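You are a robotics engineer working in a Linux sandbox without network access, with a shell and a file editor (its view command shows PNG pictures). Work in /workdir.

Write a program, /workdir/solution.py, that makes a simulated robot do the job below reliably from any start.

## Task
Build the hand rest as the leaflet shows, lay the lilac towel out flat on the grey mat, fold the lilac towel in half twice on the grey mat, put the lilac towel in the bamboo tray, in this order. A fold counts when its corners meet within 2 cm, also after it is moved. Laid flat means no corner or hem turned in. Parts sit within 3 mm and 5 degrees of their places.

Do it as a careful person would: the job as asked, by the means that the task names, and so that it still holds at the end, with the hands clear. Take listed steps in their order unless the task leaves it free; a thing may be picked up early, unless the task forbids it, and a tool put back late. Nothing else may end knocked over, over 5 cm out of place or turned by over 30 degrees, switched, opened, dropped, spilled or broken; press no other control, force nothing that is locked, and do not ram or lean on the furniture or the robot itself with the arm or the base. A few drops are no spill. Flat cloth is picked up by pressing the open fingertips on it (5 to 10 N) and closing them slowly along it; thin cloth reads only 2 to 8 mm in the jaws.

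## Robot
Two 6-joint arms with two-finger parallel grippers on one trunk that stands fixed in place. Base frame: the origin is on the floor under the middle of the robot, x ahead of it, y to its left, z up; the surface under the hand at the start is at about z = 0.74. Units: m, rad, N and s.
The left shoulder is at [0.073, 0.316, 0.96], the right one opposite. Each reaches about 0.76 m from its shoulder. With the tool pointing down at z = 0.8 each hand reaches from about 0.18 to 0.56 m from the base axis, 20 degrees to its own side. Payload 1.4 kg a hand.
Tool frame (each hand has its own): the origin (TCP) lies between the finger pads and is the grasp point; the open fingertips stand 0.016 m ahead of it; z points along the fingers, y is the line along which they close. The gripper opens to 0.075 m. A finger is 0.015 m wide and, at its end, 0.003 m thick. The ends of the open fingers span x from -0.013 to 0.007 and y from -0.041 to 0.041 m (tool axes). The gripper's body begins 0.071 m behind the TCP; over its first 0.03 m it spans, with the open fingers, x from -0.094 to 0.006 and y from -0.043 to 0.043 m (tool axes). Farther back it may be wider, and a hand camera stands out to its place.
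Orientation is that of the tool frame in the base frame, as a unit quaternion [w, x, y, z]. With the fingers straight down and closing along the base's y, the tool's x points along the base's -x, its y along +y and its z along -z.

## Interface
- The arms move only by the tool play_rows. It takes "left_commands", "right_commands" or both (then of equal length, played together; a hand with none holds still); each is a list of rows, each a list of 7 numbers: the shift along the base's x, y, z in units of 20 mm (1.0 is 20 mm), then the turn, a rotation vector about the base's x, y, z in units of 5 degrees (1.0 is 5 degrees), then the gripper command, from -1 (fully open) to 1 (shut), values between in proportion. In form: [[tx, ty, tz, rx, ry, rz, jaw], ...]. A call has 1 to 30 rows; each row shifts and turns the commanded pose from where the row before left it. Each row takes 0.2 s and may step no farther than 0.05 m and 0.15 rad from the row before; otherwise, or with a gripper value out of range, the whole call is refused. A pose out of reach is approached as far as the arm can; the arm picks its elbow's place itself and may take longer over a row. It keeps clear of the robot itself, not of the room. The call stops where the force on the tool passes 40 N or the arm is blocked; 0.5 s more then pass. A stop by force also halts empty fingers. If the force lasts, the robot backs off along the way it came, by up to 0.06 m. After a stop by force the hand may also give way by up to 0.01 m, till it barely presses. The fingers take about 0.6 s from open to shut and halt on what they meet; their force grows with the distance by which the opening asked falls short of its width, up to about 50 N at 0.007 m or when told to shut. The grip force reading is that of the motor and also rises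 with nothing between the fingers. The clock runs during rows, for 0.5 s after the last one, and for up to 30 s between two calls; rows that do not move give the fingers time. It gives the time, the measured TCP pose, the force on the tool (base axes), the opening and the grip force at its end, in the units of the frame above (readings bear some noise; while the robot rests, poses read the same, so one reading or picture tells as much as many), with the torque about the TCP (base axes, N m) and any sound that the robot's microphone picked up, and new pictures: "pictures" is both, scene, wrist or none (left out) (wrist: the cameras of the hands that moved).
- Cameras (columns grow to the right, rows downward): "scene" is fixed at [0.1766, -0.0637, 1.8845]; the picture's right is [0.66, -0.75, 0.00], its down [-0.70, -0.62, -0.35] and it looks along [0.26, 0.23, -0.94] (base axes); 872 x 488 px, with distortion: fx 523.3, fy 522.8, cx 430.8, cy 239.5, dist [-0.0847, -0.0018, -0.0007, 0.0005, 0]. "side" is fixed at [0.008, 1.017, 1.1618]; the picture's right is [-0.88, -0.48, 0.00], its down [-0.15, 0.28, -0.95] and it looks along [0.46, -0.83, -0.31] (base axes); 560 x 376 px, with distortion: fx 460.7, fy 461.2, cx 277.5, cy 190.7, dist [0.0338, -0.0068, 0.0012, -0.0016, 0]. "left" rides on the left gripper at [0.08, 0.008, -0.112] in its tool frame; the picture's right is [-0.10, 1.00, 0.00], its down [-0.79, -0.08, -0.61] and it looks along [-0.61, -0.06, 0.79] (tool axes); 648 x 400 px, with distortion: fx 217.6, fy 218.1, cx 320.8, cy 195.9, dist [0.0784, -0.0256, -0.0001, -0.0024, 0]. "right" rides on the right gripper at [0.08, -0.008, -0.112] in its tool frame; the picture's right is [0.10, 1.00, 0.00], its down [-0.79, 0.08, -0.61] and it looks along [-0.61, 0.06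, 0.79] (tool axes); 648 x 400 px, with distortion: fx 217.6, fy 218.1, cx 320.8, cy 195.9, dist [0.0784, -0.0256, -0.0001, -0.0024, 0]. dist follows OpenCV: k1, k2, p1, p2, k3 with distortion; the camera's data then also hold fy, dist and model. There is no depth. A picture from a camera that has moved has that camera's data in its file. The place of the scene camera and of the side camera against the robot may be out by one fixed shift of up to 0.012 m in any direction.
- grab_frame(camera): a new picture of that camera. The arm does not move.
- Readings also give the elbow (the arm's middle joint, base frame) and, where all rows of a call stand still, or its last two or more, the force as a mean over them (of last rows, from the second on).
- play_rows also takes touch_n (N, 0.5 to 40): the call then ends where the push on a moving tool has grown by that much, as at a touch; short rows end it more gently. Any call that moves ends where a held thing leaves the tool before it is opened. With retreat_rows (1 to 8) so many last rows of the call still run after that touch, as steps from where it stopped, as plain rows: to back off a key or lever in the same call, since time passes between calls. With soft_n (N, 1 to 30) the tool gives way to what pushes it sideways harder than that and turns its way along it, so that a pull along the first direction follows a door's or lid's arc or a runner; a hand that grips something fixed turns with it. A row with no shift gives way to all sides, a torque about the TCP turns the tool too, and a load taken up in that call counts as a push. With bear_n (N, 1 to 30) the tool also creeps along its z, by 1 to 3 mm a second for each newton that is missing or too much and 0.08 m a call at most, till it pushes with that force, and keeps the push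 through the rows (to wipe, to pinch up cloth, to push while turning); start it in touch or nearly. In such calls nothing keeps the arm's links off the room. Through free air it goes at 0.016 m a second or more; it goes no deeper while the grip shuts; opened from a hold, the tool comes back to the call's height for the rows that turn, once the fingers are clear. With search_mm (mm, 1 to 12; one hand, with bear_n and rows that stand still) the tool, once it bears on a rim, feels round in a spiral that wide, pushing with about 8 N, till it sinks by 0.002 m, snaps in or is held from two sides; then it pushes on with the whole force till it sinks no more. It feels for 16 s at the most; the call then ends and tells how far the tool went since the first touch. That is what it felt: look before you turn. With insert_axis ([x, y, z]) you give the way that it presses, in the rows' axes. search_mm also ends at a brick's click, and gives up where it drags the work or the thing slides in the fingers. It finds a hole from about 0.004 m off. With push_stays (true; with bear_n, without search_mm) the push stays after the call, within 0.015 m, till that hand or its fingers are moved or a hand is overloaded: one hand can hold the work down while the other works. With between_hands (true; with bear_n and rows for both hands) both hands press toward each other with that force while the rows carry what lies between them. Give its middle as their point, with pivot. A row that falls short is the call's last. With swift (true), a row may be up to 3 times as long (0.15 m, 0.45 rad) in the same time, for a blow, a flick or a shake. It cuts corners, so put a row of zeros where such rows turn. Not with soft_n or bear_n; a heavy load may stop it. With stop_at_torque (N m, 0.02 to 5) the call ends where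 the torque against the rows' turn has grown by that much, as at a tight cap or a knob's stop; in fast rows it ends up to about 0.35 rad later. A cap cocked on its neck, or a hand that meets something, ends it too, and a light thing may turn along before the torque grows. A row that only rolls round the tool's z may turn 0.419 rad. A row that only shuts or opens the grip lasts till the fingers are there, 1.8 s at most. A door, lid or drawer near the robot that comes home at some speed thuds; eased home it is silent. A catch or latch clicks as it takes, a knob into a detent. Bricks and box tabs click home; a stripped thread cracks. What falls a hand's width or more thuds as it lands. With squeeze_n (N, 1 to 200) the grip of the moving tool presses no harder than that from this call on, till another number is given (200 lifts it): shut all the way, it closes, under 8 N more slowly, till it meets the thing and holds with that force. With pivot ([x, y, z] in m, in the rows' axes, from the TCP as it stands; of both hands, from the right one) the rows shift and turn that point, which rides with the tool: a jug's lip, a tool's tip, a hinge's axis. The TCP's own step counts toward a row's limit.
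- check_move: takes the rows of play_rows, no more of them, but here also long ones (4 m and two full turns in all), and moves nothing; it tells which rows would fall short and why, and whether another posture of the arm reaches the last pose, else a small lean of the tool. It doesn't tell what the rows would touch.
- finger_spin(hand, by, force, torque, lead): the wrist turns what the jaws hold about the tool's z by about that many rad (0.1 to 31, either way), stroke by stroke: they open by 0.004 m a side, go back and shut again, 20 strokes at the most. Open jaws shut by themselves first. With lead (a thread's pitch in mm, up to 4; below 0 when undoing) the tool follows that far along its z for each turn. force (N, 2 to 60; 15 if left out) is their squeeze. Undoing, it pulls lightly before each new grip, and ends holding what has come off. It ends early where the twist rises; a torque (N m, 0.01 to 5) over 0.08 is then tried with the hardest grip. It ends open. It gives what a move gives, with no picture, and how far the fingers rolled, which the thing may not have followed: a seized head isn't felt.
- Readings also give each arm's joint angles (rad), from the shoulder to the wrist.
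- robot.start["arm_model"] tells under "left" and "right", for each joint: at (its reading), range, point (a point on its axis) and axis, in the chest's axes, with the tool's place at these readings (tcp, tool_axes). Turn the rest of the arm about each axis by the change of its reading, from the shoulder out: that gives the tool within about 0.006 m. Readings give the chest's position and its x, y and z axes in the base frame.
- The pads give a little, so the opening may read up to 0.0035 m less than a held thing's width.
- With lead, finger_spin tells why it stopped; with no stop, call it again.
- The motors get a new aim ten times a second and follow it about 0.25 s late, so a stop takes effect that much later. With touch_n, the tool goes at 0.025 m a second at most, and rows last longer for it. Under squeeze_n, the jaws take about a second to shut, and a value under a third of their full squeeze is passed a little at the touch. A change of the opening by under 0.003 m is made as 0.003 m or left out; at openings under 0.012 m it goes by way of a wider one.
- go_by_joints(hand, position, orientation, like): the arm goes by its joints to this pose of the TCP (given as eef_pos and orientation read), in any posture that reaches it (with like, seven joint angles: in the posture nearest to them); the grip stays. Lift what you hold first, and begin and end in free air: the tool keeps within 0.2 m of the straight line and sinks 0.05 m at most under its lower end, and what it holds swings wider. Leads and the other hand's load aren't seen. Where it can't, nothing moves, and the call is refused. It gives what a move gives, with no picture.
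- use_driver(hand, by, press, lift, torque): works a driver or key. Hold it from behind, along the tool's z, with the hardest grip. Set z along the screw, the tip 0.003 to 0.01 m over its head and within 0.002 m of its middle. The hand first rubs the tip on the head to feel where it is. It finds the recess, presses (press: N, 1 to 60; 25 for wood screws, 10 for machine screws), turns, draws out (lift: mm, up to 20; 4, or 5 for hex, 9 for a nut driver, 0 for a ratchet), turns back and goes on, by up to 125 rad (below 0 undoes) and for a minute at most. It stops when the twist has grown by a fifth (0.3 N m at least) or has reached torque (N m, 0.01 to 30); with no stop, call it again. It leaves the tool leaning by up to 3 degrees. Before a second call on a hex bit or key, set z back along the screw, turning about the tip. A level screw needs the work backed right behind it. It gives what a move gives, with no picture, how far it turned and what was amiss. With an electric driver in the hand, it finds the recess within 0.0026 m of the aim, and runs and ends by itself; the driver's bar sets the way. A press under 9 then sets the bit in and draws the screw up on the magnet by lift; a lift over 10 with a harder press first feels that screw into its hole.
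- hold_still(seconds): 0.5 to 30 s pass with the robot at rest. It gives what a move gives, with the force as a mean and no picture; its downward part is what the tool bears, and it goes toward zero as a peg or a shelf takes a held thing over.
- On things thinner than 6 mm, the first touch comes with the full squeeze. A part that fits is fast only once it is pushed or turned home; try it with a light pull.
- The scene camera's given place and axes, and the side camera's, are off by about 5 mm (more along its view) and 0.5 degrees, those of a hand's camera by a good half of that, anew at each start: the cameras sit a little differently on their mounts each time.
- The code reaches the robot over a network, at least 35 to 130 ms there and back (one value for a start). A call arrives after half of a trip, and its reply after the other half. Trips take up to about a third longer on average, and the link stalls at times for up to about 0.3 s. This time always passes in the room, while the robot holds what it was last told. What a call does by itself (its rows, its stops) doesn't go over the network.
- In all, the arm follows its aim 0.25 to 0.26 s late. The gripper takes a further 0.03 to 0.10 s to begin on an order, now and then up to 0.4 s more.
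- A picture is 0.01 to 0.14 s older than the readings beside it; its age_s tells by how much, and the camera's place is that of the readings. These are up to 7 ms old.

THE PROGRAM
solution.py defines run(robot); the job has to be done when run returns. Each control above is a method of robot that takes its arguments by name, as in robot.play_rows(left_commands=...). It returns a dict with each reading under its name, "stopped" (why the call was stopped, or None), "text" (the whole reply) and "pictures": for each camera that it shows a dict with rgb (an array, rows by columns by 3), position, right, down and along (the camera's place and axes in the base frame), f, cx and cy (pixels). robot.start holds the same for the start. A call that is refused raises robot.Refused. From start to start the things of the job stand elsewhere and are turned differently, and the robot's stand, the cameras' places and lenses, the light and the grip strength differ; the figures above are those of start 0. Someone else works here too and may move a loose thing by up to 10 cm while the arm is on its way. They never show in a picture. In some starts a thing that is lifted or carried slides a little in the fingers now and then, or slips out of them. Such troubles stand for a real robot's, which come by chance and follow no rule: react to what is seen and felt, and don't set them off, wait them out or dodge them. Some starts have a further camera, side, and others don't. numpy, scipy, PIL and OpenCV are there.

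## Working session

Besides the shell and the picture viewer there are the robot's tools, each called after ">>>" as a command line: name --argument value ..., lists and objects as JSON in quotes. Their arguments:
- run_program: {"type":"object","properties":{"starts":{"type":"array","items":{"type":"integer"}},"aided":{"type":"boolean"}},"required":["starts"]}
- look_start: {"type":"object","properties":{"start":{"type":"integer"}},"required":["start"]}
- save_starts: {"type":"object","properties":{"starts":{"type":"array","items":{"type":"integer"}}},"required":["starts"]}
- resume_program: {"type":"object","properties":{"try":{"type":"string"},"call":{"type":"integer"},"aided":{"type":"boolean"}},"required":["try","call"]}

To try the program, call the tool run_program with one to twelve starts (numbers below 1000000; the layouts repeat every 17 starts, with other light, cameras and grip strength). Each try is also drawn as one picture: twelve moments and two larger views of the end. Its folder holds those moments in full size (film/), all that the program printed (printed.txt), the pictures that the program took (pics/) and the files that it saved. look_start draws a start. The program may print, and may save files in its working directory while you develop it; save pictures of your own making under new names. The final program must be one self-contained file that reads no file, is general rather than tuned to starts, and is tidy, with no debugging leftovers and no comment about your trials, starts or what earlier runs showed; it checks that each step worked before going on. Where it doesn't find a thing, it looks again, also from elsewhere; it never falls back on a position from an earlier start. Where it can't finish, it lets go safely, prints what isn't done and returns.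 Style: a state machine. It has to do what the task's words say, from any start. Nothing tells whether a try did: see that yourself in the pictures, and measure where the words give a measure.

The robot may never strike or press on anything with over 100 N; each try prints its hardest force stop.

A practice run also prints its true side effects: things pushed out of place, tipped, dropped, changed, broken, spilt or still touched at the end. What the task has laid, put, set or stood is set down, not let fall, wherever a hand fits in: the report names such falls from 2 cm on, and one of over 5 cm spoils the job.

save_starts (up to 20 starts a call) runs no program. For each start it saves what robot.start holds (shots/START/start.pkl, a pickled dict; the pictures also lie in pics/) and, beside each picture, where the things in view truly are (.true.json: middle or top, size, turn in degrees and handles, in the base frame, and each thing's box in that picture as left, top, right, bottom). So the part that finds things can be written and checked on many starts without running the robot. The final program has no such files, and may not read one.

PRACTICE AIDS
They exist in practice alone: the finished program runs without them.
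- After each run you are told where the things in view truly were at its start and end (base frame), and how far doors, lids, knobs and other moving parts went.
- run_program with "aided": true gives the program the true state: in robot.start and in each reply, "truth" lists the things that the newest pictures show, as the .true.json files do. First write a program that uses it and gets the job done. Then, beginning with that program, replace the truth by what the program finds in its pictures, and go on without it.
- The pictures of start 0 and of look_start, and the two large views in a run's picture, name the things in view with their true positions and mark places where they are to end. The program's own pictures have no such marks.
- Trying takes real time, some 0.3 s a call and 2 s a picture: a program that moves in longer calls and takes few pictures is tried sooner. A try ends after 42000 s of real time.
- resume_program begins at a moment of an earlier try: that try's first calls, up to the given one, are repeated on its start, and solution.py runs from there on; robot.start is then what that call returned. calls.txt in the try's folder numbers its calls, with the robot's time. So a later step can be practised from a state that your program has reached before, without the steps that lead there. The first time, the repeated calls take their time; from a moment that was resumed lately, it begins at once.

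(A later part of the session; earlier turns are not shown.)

View /workdir/my/scenes0.png

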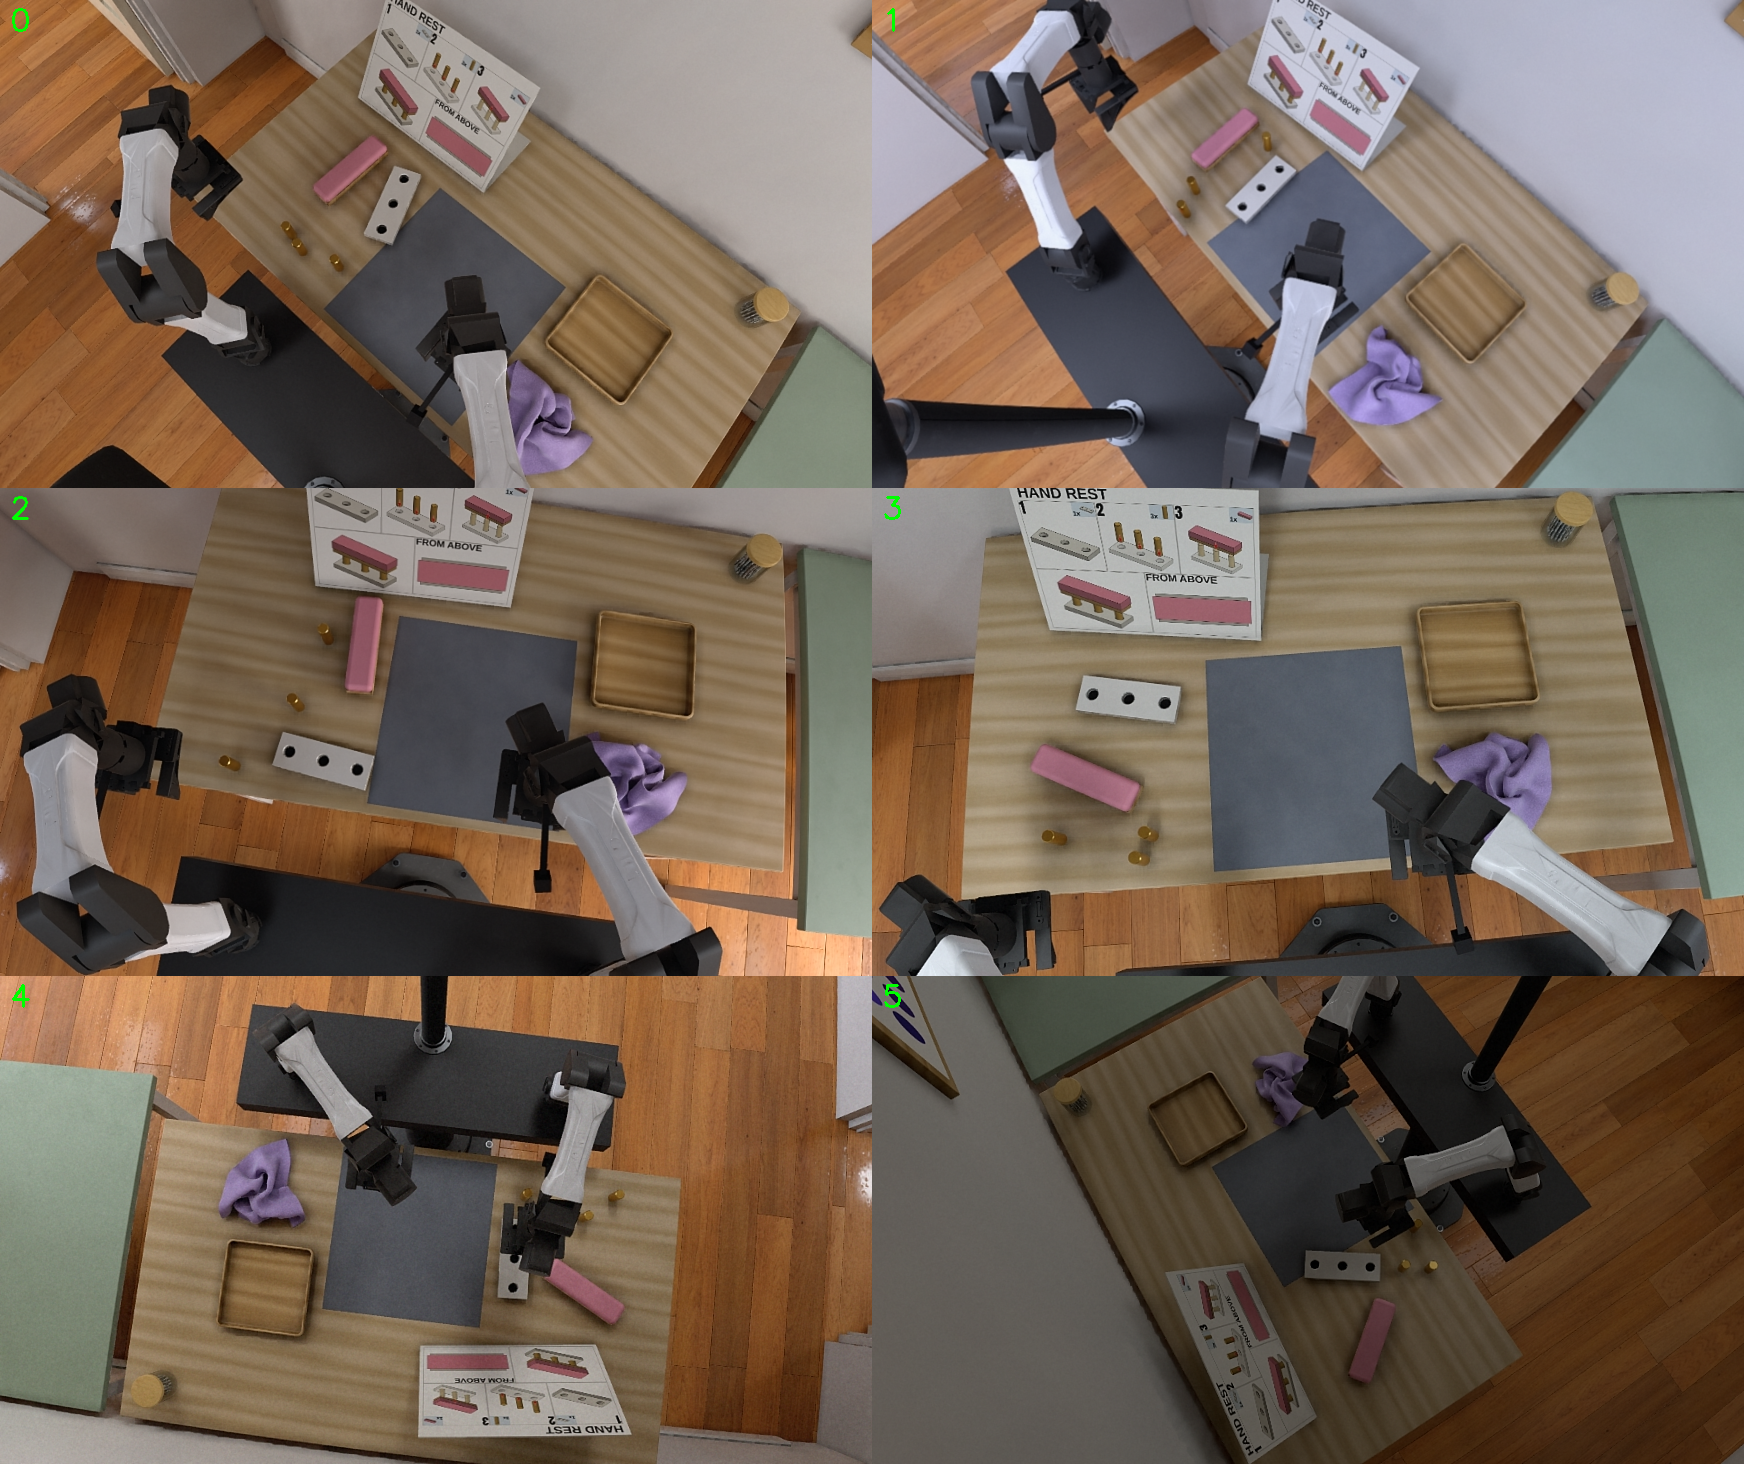

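View /workdir/my/scenes1.png

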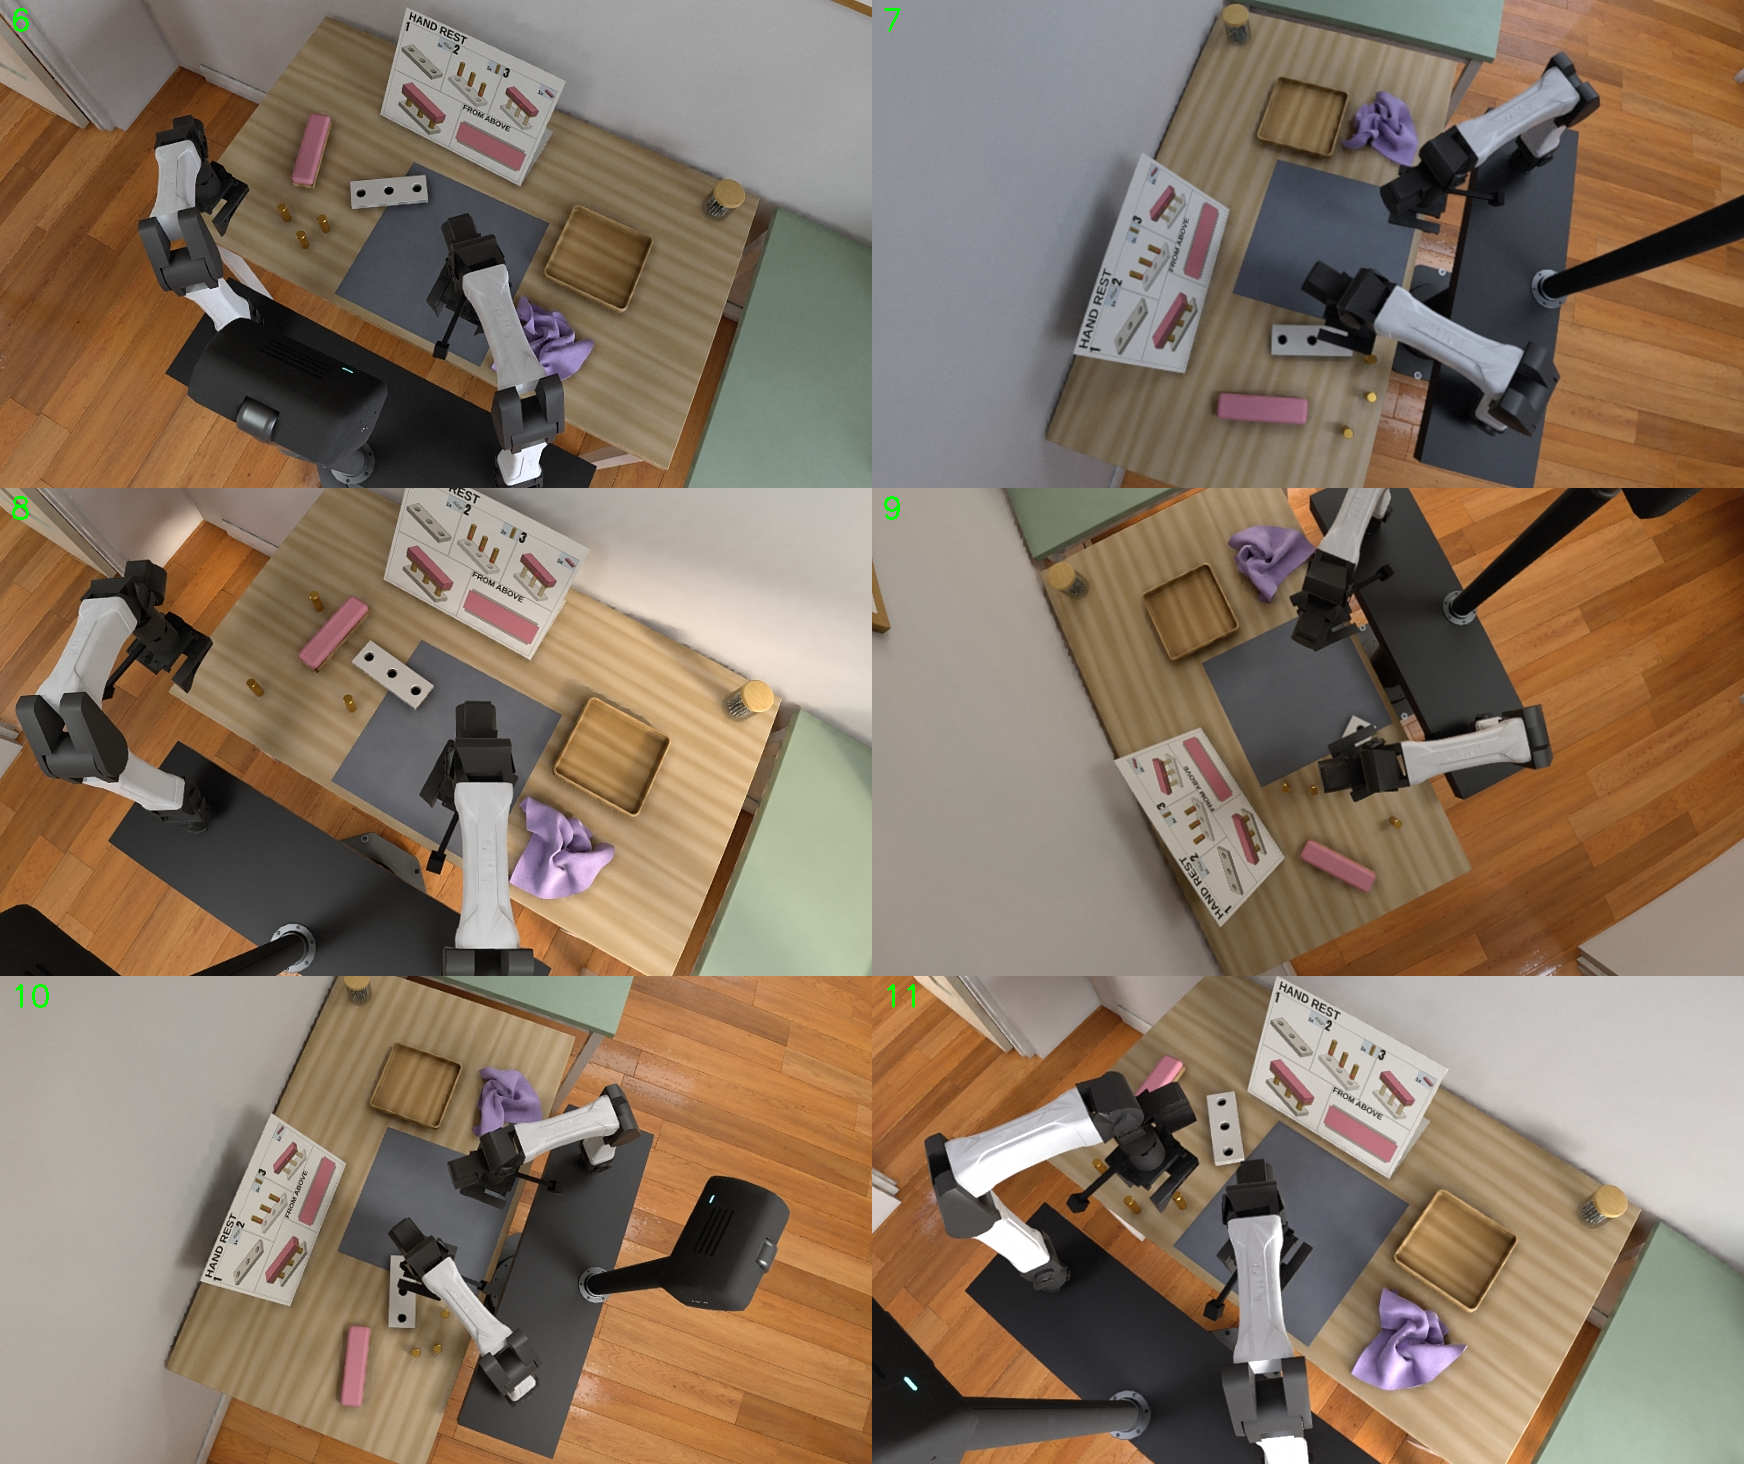

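View /workdir/my/scenes2.png

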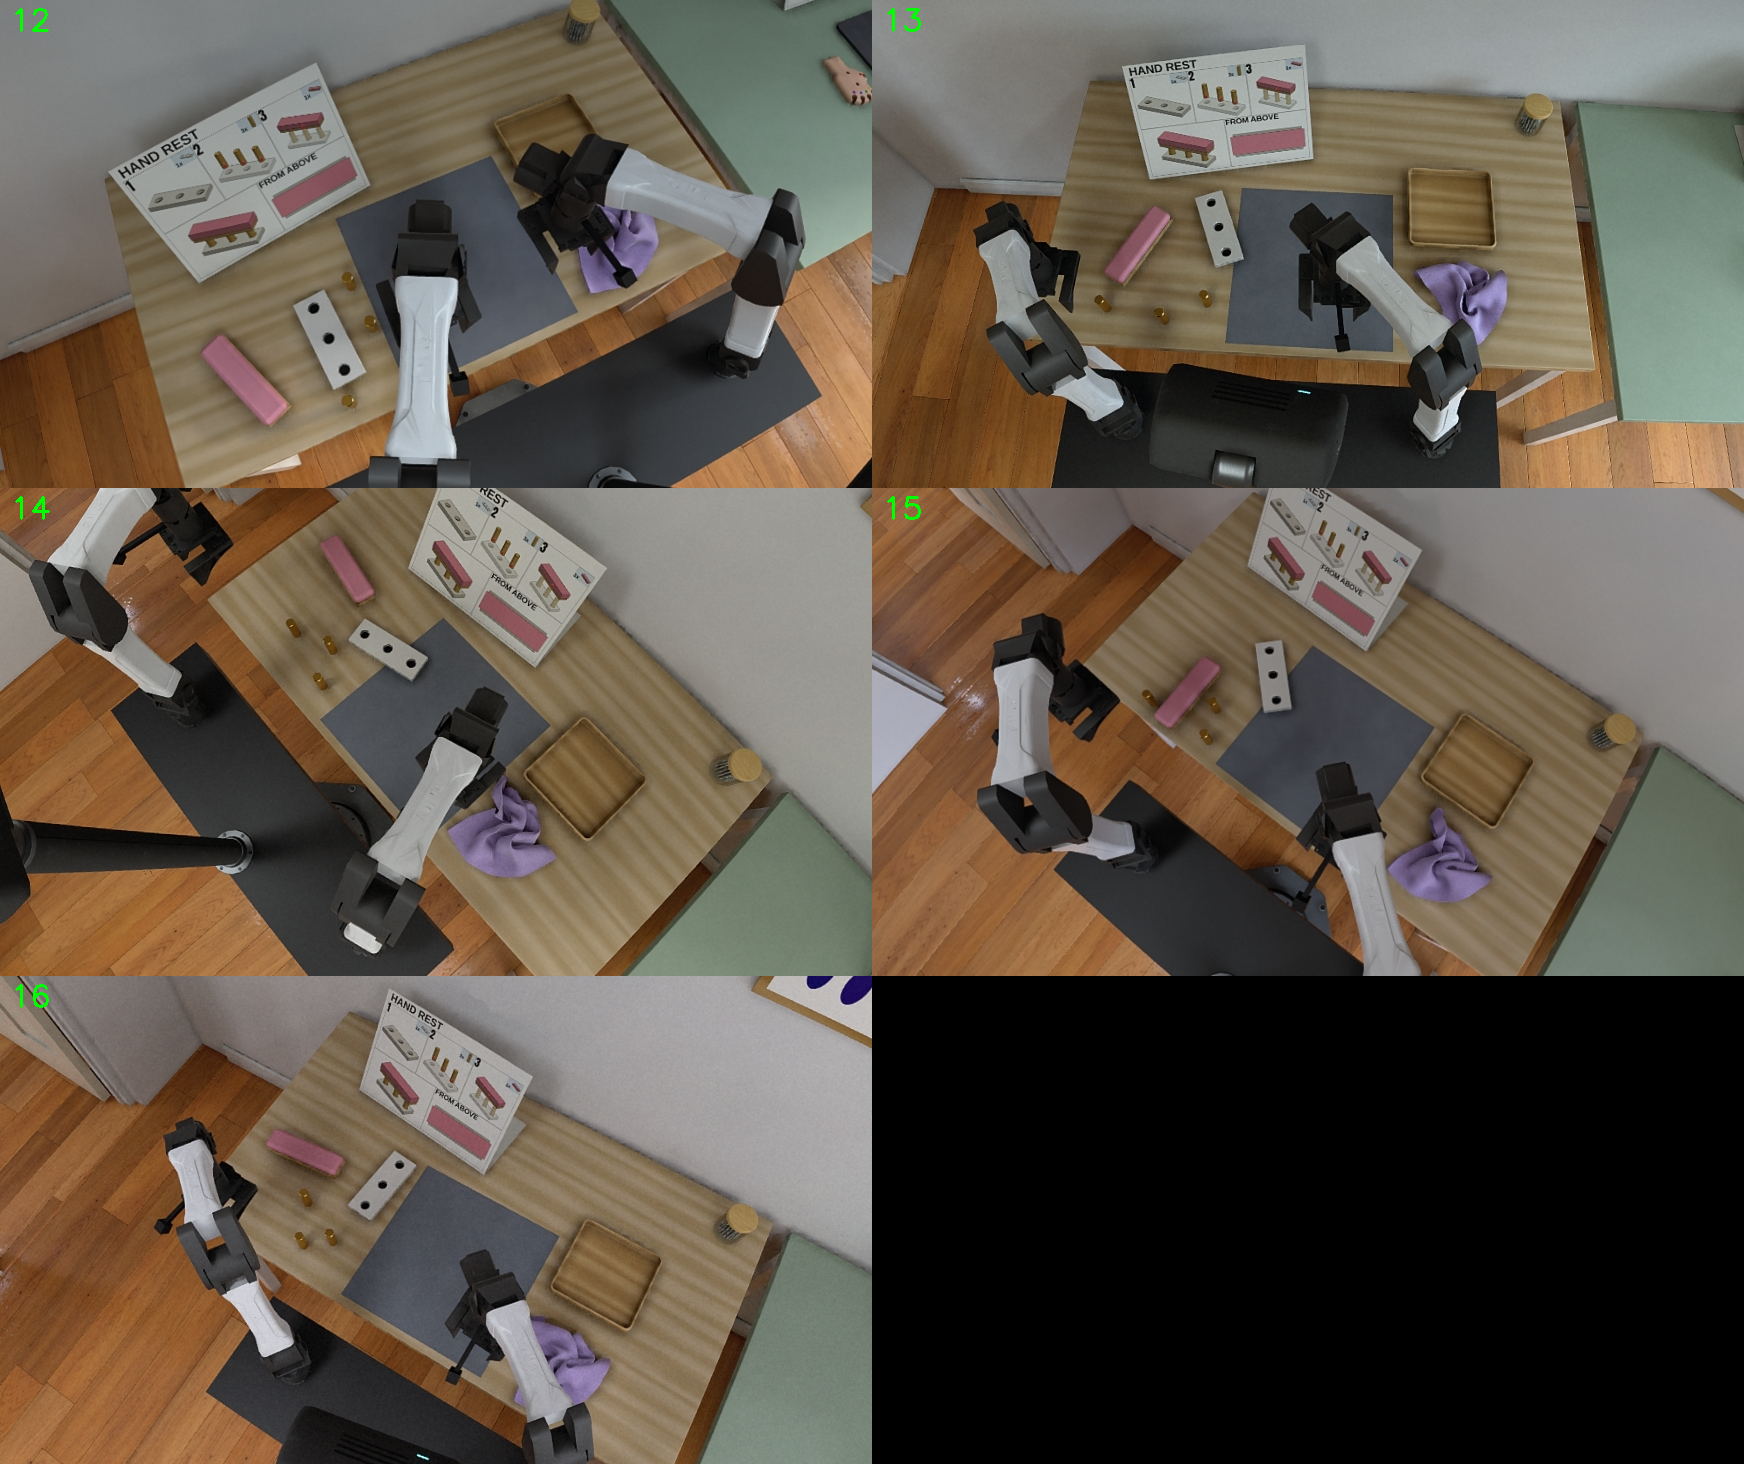

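```bash
cd /workdir; python3 -c "
import pickle, cv2, numpy as np, json
s=pickle.load(open('shots/3/start.pkl','rb'))
im=s['pictures']['scene']['rgb'][:,:,::-1]
a=cv2.resize(im[0:160,130:400],None,fx=5,fy=5,interpolation=cv2.INTER_CUBIC)
s=pickle.load(open('shots/12/start.pkl','rb'))
im=s['pictures']['scene']['rgb'][:,:,::-1]
b=cv2.resize(im[60:290,105:375],None,fx=5,fy=5,interpolation=cv2.INTER_CUBIC)
cv2.imwrite('my/leaf.png',np.vstack([a,b]))
ims=[]
for i in range(17):
    s=pickle.load(open(f'shots/{i}/start.pkl','rb'))
    im=s['pictures']['side']['rgb'][:,:,::-1].copy()
    cv2.putText(im,str(i),(10,30),0,1,(0,255,0),2)
    ims.append(im)
    print(s['pictures']['side']['position'])
cv2.imwrite('my/sides.png',np.vstack([np.hstack(ims[j:j+3]) for j in (0,3,6,9)]))
"
```

```text
[0.008  1.017  1.1618]
[ 0.1366 -0.7944  1.0763]
[ 0.154  -0.8988  1.0794]
[0.4687 1.0448 1.2592]
[ 0.1386 -0.8812  1.1292]
[0.2601 0.9809 1.1707]
[0.3822 1.     1.2204]
[ 0.1578 -0.8652  1.2207]
[ 8.0000e-04 -8.6080e-01  1.0895e+00]
[-0.1159 -1.5465  1.3307]
[0.0812 0.9165 1.1639]
[0.1744 0.9997 1.1472]
[0.1972 0.9987 1.1572]
[ 0.3883 -0.9255  1.1611]
[-0.1406 -1.1219  1.2883]
[0.1549 1.0593 1.0771]
[0.3602 1.1883 1.0967]
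```

View /workdir/my/leaf.png

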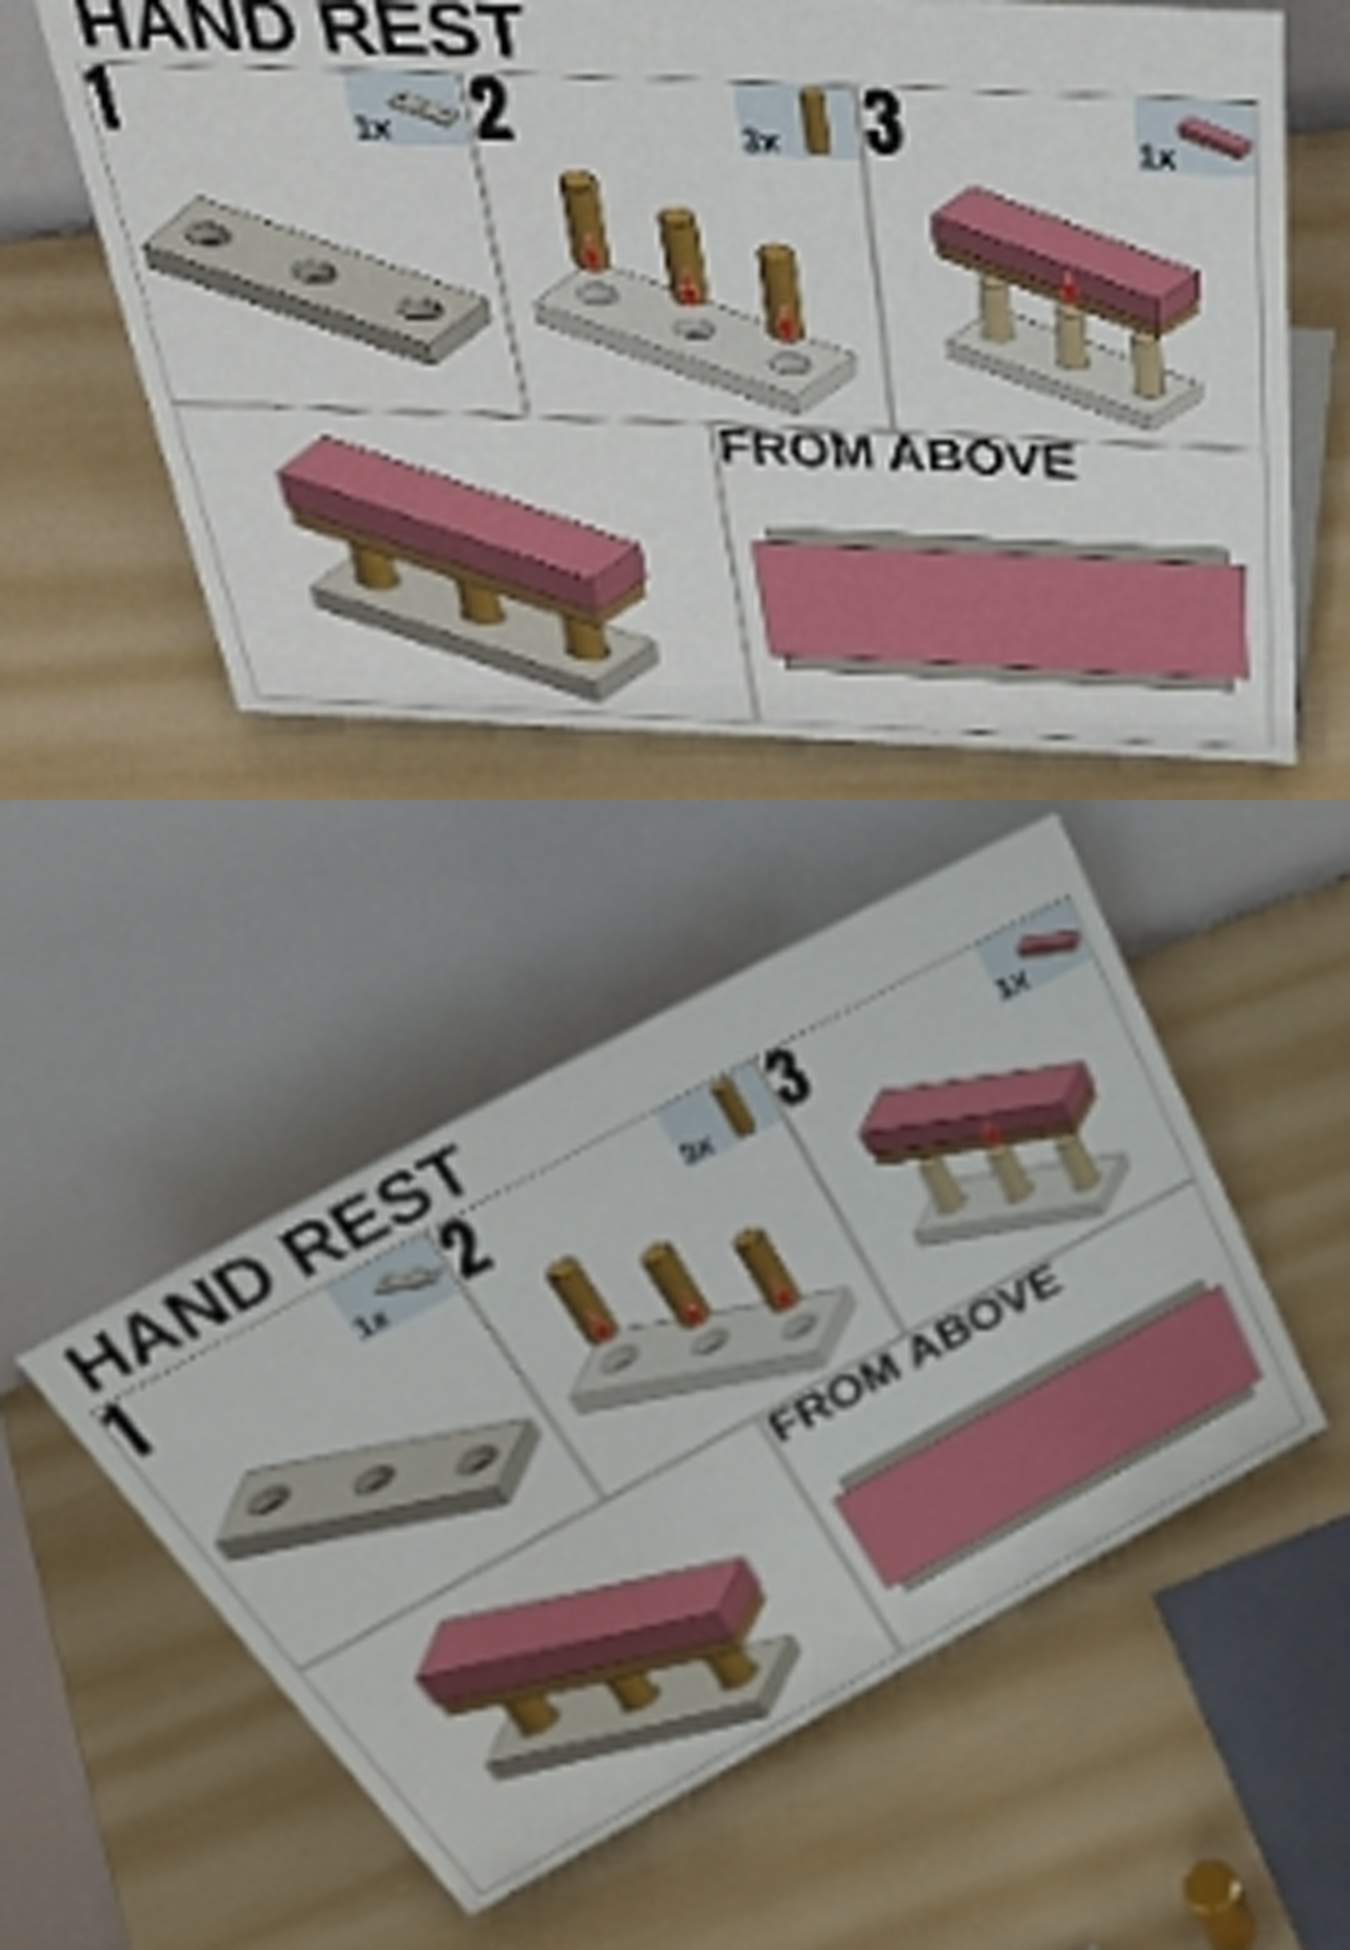

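View /workdir/my/sides.png

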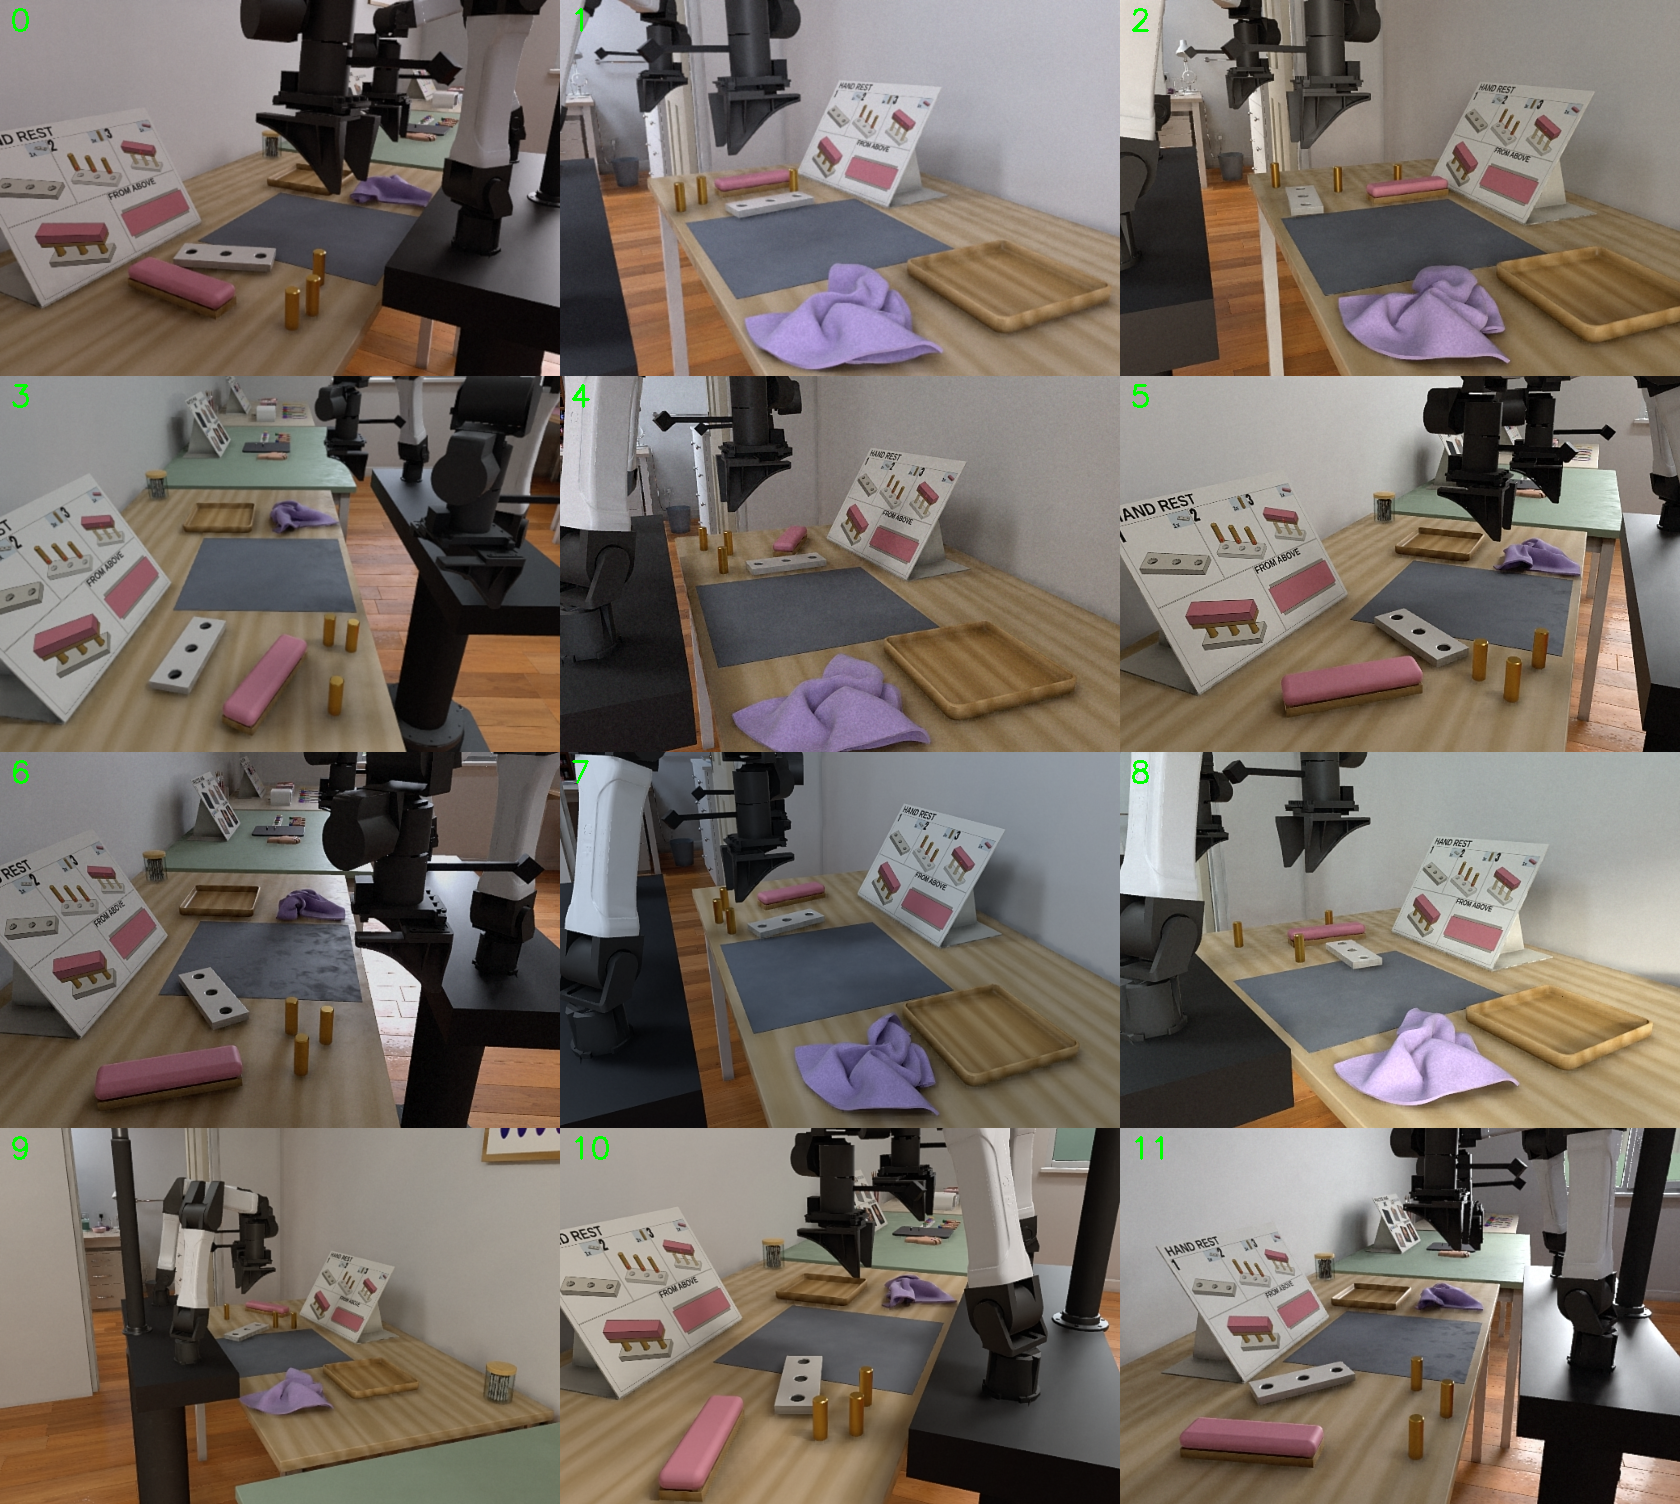

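```bash
cd /workdir; cat > solution.py <<'EOF'
import numpy as np, time, os
from scipy.spatial.transform import Rotation as Rot
def run(robot):
    print(os.getcwd(), [a for a in dir(robot) if not a.startswith('_')])
    def show(tag,r):
        print(tag, r['time'], r['left_eef_pos'], r['left_orientation'], r['left_force'], r['left_joint angles'], r['stopped'], round(time.time()-t0,1))
    t0=time.time()
    show('start',robot.start)
    print(robot.start.keys())
    z=[0,0,0,0,0,0,-1]
    for i in range(3):
        r=robot.play_rows(left_commands=[z]*2); show('zero',r)
    print(r['text']); print(r.keys())
    r=robot.play_rows(left_commands=[[1,0,0,0,0,0,-1]]*5); show('x+.1',r)
    r=robot.play_rows(left_commands=[z]*2); show('zero',r)
    r=robot.play_rows(left_commands=[[0,-1,0,0,0,0,-1]]*5); show('y-.1',r)
    r=robot.play_rows(left_commands=[[0,0,-1,0,0,0,-1]]*5); show('z-.1',r)
    for i in range(5):
        r=robot.play_rows(left_commands=[[0.05,0,0,0,0,0,-1]]); show('x+.001',r)
    for i in range(5):
        r=robot.play_rows(left_commands=[[-0.05,0,0,0,0,0,-1]]); show('x-.001',r)
    for i in range(5):
        r=robot.play_rows(left_commands=[[0,0.05,0,0,0,0,-1]]); show('y+.001',r)
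    for i in range(5):
        r=robot.play_rows(left_commands=[[0,0,0.05,0,0,0,-1]]); show('z+.001',r)
    r=robot.check_move(left_commands=[[15,0,0,0,0,0,-1]]); print(r)
    r=robot.grab_frame(camera='left'); print(r['text'], r.keys(), time.time()-t0)
    print(r.get('truth'))
    r=robot.play_rows(left_commands=[z]*30); show('zero30',r)
    r=robot.play_rows(left_commands=[z]*1,pictures='both'); show('pics',r)
    print(r['pictures'].keys())
    print(r.get('truth'))
    r=robot.hold_still(seconds=2); show('hold',r)
    print(r.get('truth'))
EOF
```

```text
(no output)
```

>>> run_program --starts '[0]' --aided true

```text
start 0: the program ran to its end; ended at 37 s after 32 calls; force stops 0; side effects: none; picture: runs/002_start0/film.png
truly, at the start (base frame, m): hand rest foot middle [0.501, 0.342, 0.75], turned -159.0 degrees; wrist cushion middle [0.499, 0.481, 0.76], turned -3.0 degrees; gold post middle [0.276, 0.423, 0.772], turned 84.0 degrees; gold post middle [0.305, 0.332, 0.772], turned -16.0 degrees; gold post middle [0.288, 0.472, 0.772], turned -135.0 degrees; lilac towel middle [0.339, -0.218, 0.76], its own corners [[0.403, -0.126, 0.743], [0.368, -0.259, 0.743], [0.385, -0.331, 0.743], [0.221, -0.157, 0.749]], 36% lying open; grey mat top [0.412, 0.1, 0.741], turned -90.0 degrees; tray top [0.577, -0.23, 0.745], turned -90.0 degrees; bamboo tray middle [0.577, -0.23, 0.752], turned -90.0 degrees
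truly, at the end (base frame, m): hand rest foot middle [0.501, 0.342, 0.75], turned -159.0 degrees; wrist cushion middle [0.499, 0.481, 0.76], turned -3.0 degrees; gold post middle [0.276, 0.423, 0.772], turned 84.0 degrees; gold post middle [0.305, 0.332, 0.772], turned -16.0 degrees; gold post middle [0.288, 0.472, 0.772], turned -135.0 degrees; lilac towel middle [0.339, -0.218, 0.76], its own corners [[0.403, -0.126, 0.743], [0.368, -0.259, 0.743], [0.385, -0.331, 0.743], [0.221, -0.157, 0.749]], 36% lying open; grey mat top [0.412, 0.1, 0.741], turned -90.0 degrees; tray top [0.577, -0.23, 0.745], turned -90.0 degrees; bamboo tray middle [0.577, -0.23, 0.752], turned -90.0 degrees
post', 'centre': [0.276, 0.423, 0.772], 'size': [0.022, 0.022, 0.065], 'yaw': 84.0, 'tilt': 0, 'foot_top_z': [0.74, 0.805]}, {'name': 'gold post', 'centre': [0.305, 0.332, 0.772], 'size': [0.022, 0.022, 0.065], 'yaw': -16.0, 'tilt': 0, 'foot_top_z': [0.74, 0.805]}, {'name': 'gold post', 'centre': [0.288, 0.472, 0.772], 'size': [0.022, 0.022, 0.065], 'yaw': -135.0, 'tilt': 0, 'foot_top_z': [0.74, 0.805]}, {'name': 'lilac towel', 'centre': [0.339, -0.218, 0.76], 'corners': [[0.407, -0.107, 0.76], [0.221, -0.157, 0.749], [0.264, -0.291, 0.743], [0.385, -0.331, 0.743]], 'top_z': 0.797, 'own_corners': [[0.403, -0.126, 0.743], [0.368, -0.259, 0.743], [0.385, -0.331, 0.743], [0.221, -0.157, 0.749]], 'lies_open': 0.36}, {'name': 'grey mat', 'top': [0.412, 0.1, 0.741], 'size': [0.38, 0.4], 'yaw': -90.0}, {'name': 'tray', 'top': [0.577, -0.23, 0.745], 'size': [0.2, 0.2], 'yaw': -90.0}, {'name': 'bamboo tray', 'centre': [0.577, -0.23, 0.752], 'size': [0.21, 0.21, 0.024], 'yaw': -90.0, 'tilt': 0, 'foot_top_z': [0.74, 0.764]}]
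hold 36.6 [0.2944, 0.4257, 0.9186] [0.001, -0.004, 1.0, 0.004] [0.6, 0.4, 0.1] [-0.422, 0.154, 0.0, 1.906, 1.079, 1.576, -0.414] None 24.6
[{'name': 'hand rest foot', 'centre': [0.501, 0.342, 0.75], 'size': [0.19, 0.07, 0.018], 'yaw': -159.0, 'tilt': 1, 'foot_top_z': [0.74, 0.76]}, {'name': 'wrist cushion', 'centre': [0.499, 0.481, 0.76], 'size': [0.204, 0.056, 0.04], 'yaw': -3.0, 'tilt': 0, 'foot_top_z': [0.74, 0.779]}, {'name': 'gold post', 'centre': [0.276, 0.423, 0.772], 'size': [0.022, 0.022, 0.065], 'yaw': 84.0, 'tilt': 0, 'foot_top_z': [0.74, 0.805]}, {'name': 'gold post', 'centre': [0.305, 0.332, 0.772], 'size': [0.022, 0.022, 0.065], 'yaw': -16.0, 'tilt': 0, 'foot_top_z': [0.74, 0.805]}, {'name': 'gold post', 'centre': [0.288, 0.472, 0.772], 'size': [0.022, 0.022, 0.065], 'yaw': -135.0, 'tilt': 0, 'foot_top_z': [0.74, 0.805]}, {'name': 'lilac towel', 'centre': [0.339, -0.218, 0.76], 'corners': [[0.407, -0.107, 0.76], [0.221, -0.157, 0.749], [0.264, -0.291, 0.743], [0.385, -0.331, 0.743]], 'top_z': 0.797, 'own_corners': [[0.403, -0.126, 0.743], [0.368, -0.259, 0.743], [0.385, -0.331, 0.743], [0.221, -0.157, 0.749]], 'lies_open': 0.36}, {'name': 'grey mat', 'top': [0.412, 0.1, 0.741], 'size': [0.38, 0.4], 'yaw': -90.0}, {'name': 'tray', 'top': [0.577, -0.23, 0.745], 'size': [0.2, 0.2], 'yaw': -90.0}, {'name': 'bamboo tray', 'centre': [0.577, -0.23, 0.752], 'size': [0.21, 0.21, 0.024], 'yaw': -90.0, 'tilt': 0, 'foot_top_z': [0.74, 0.764]}]
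```

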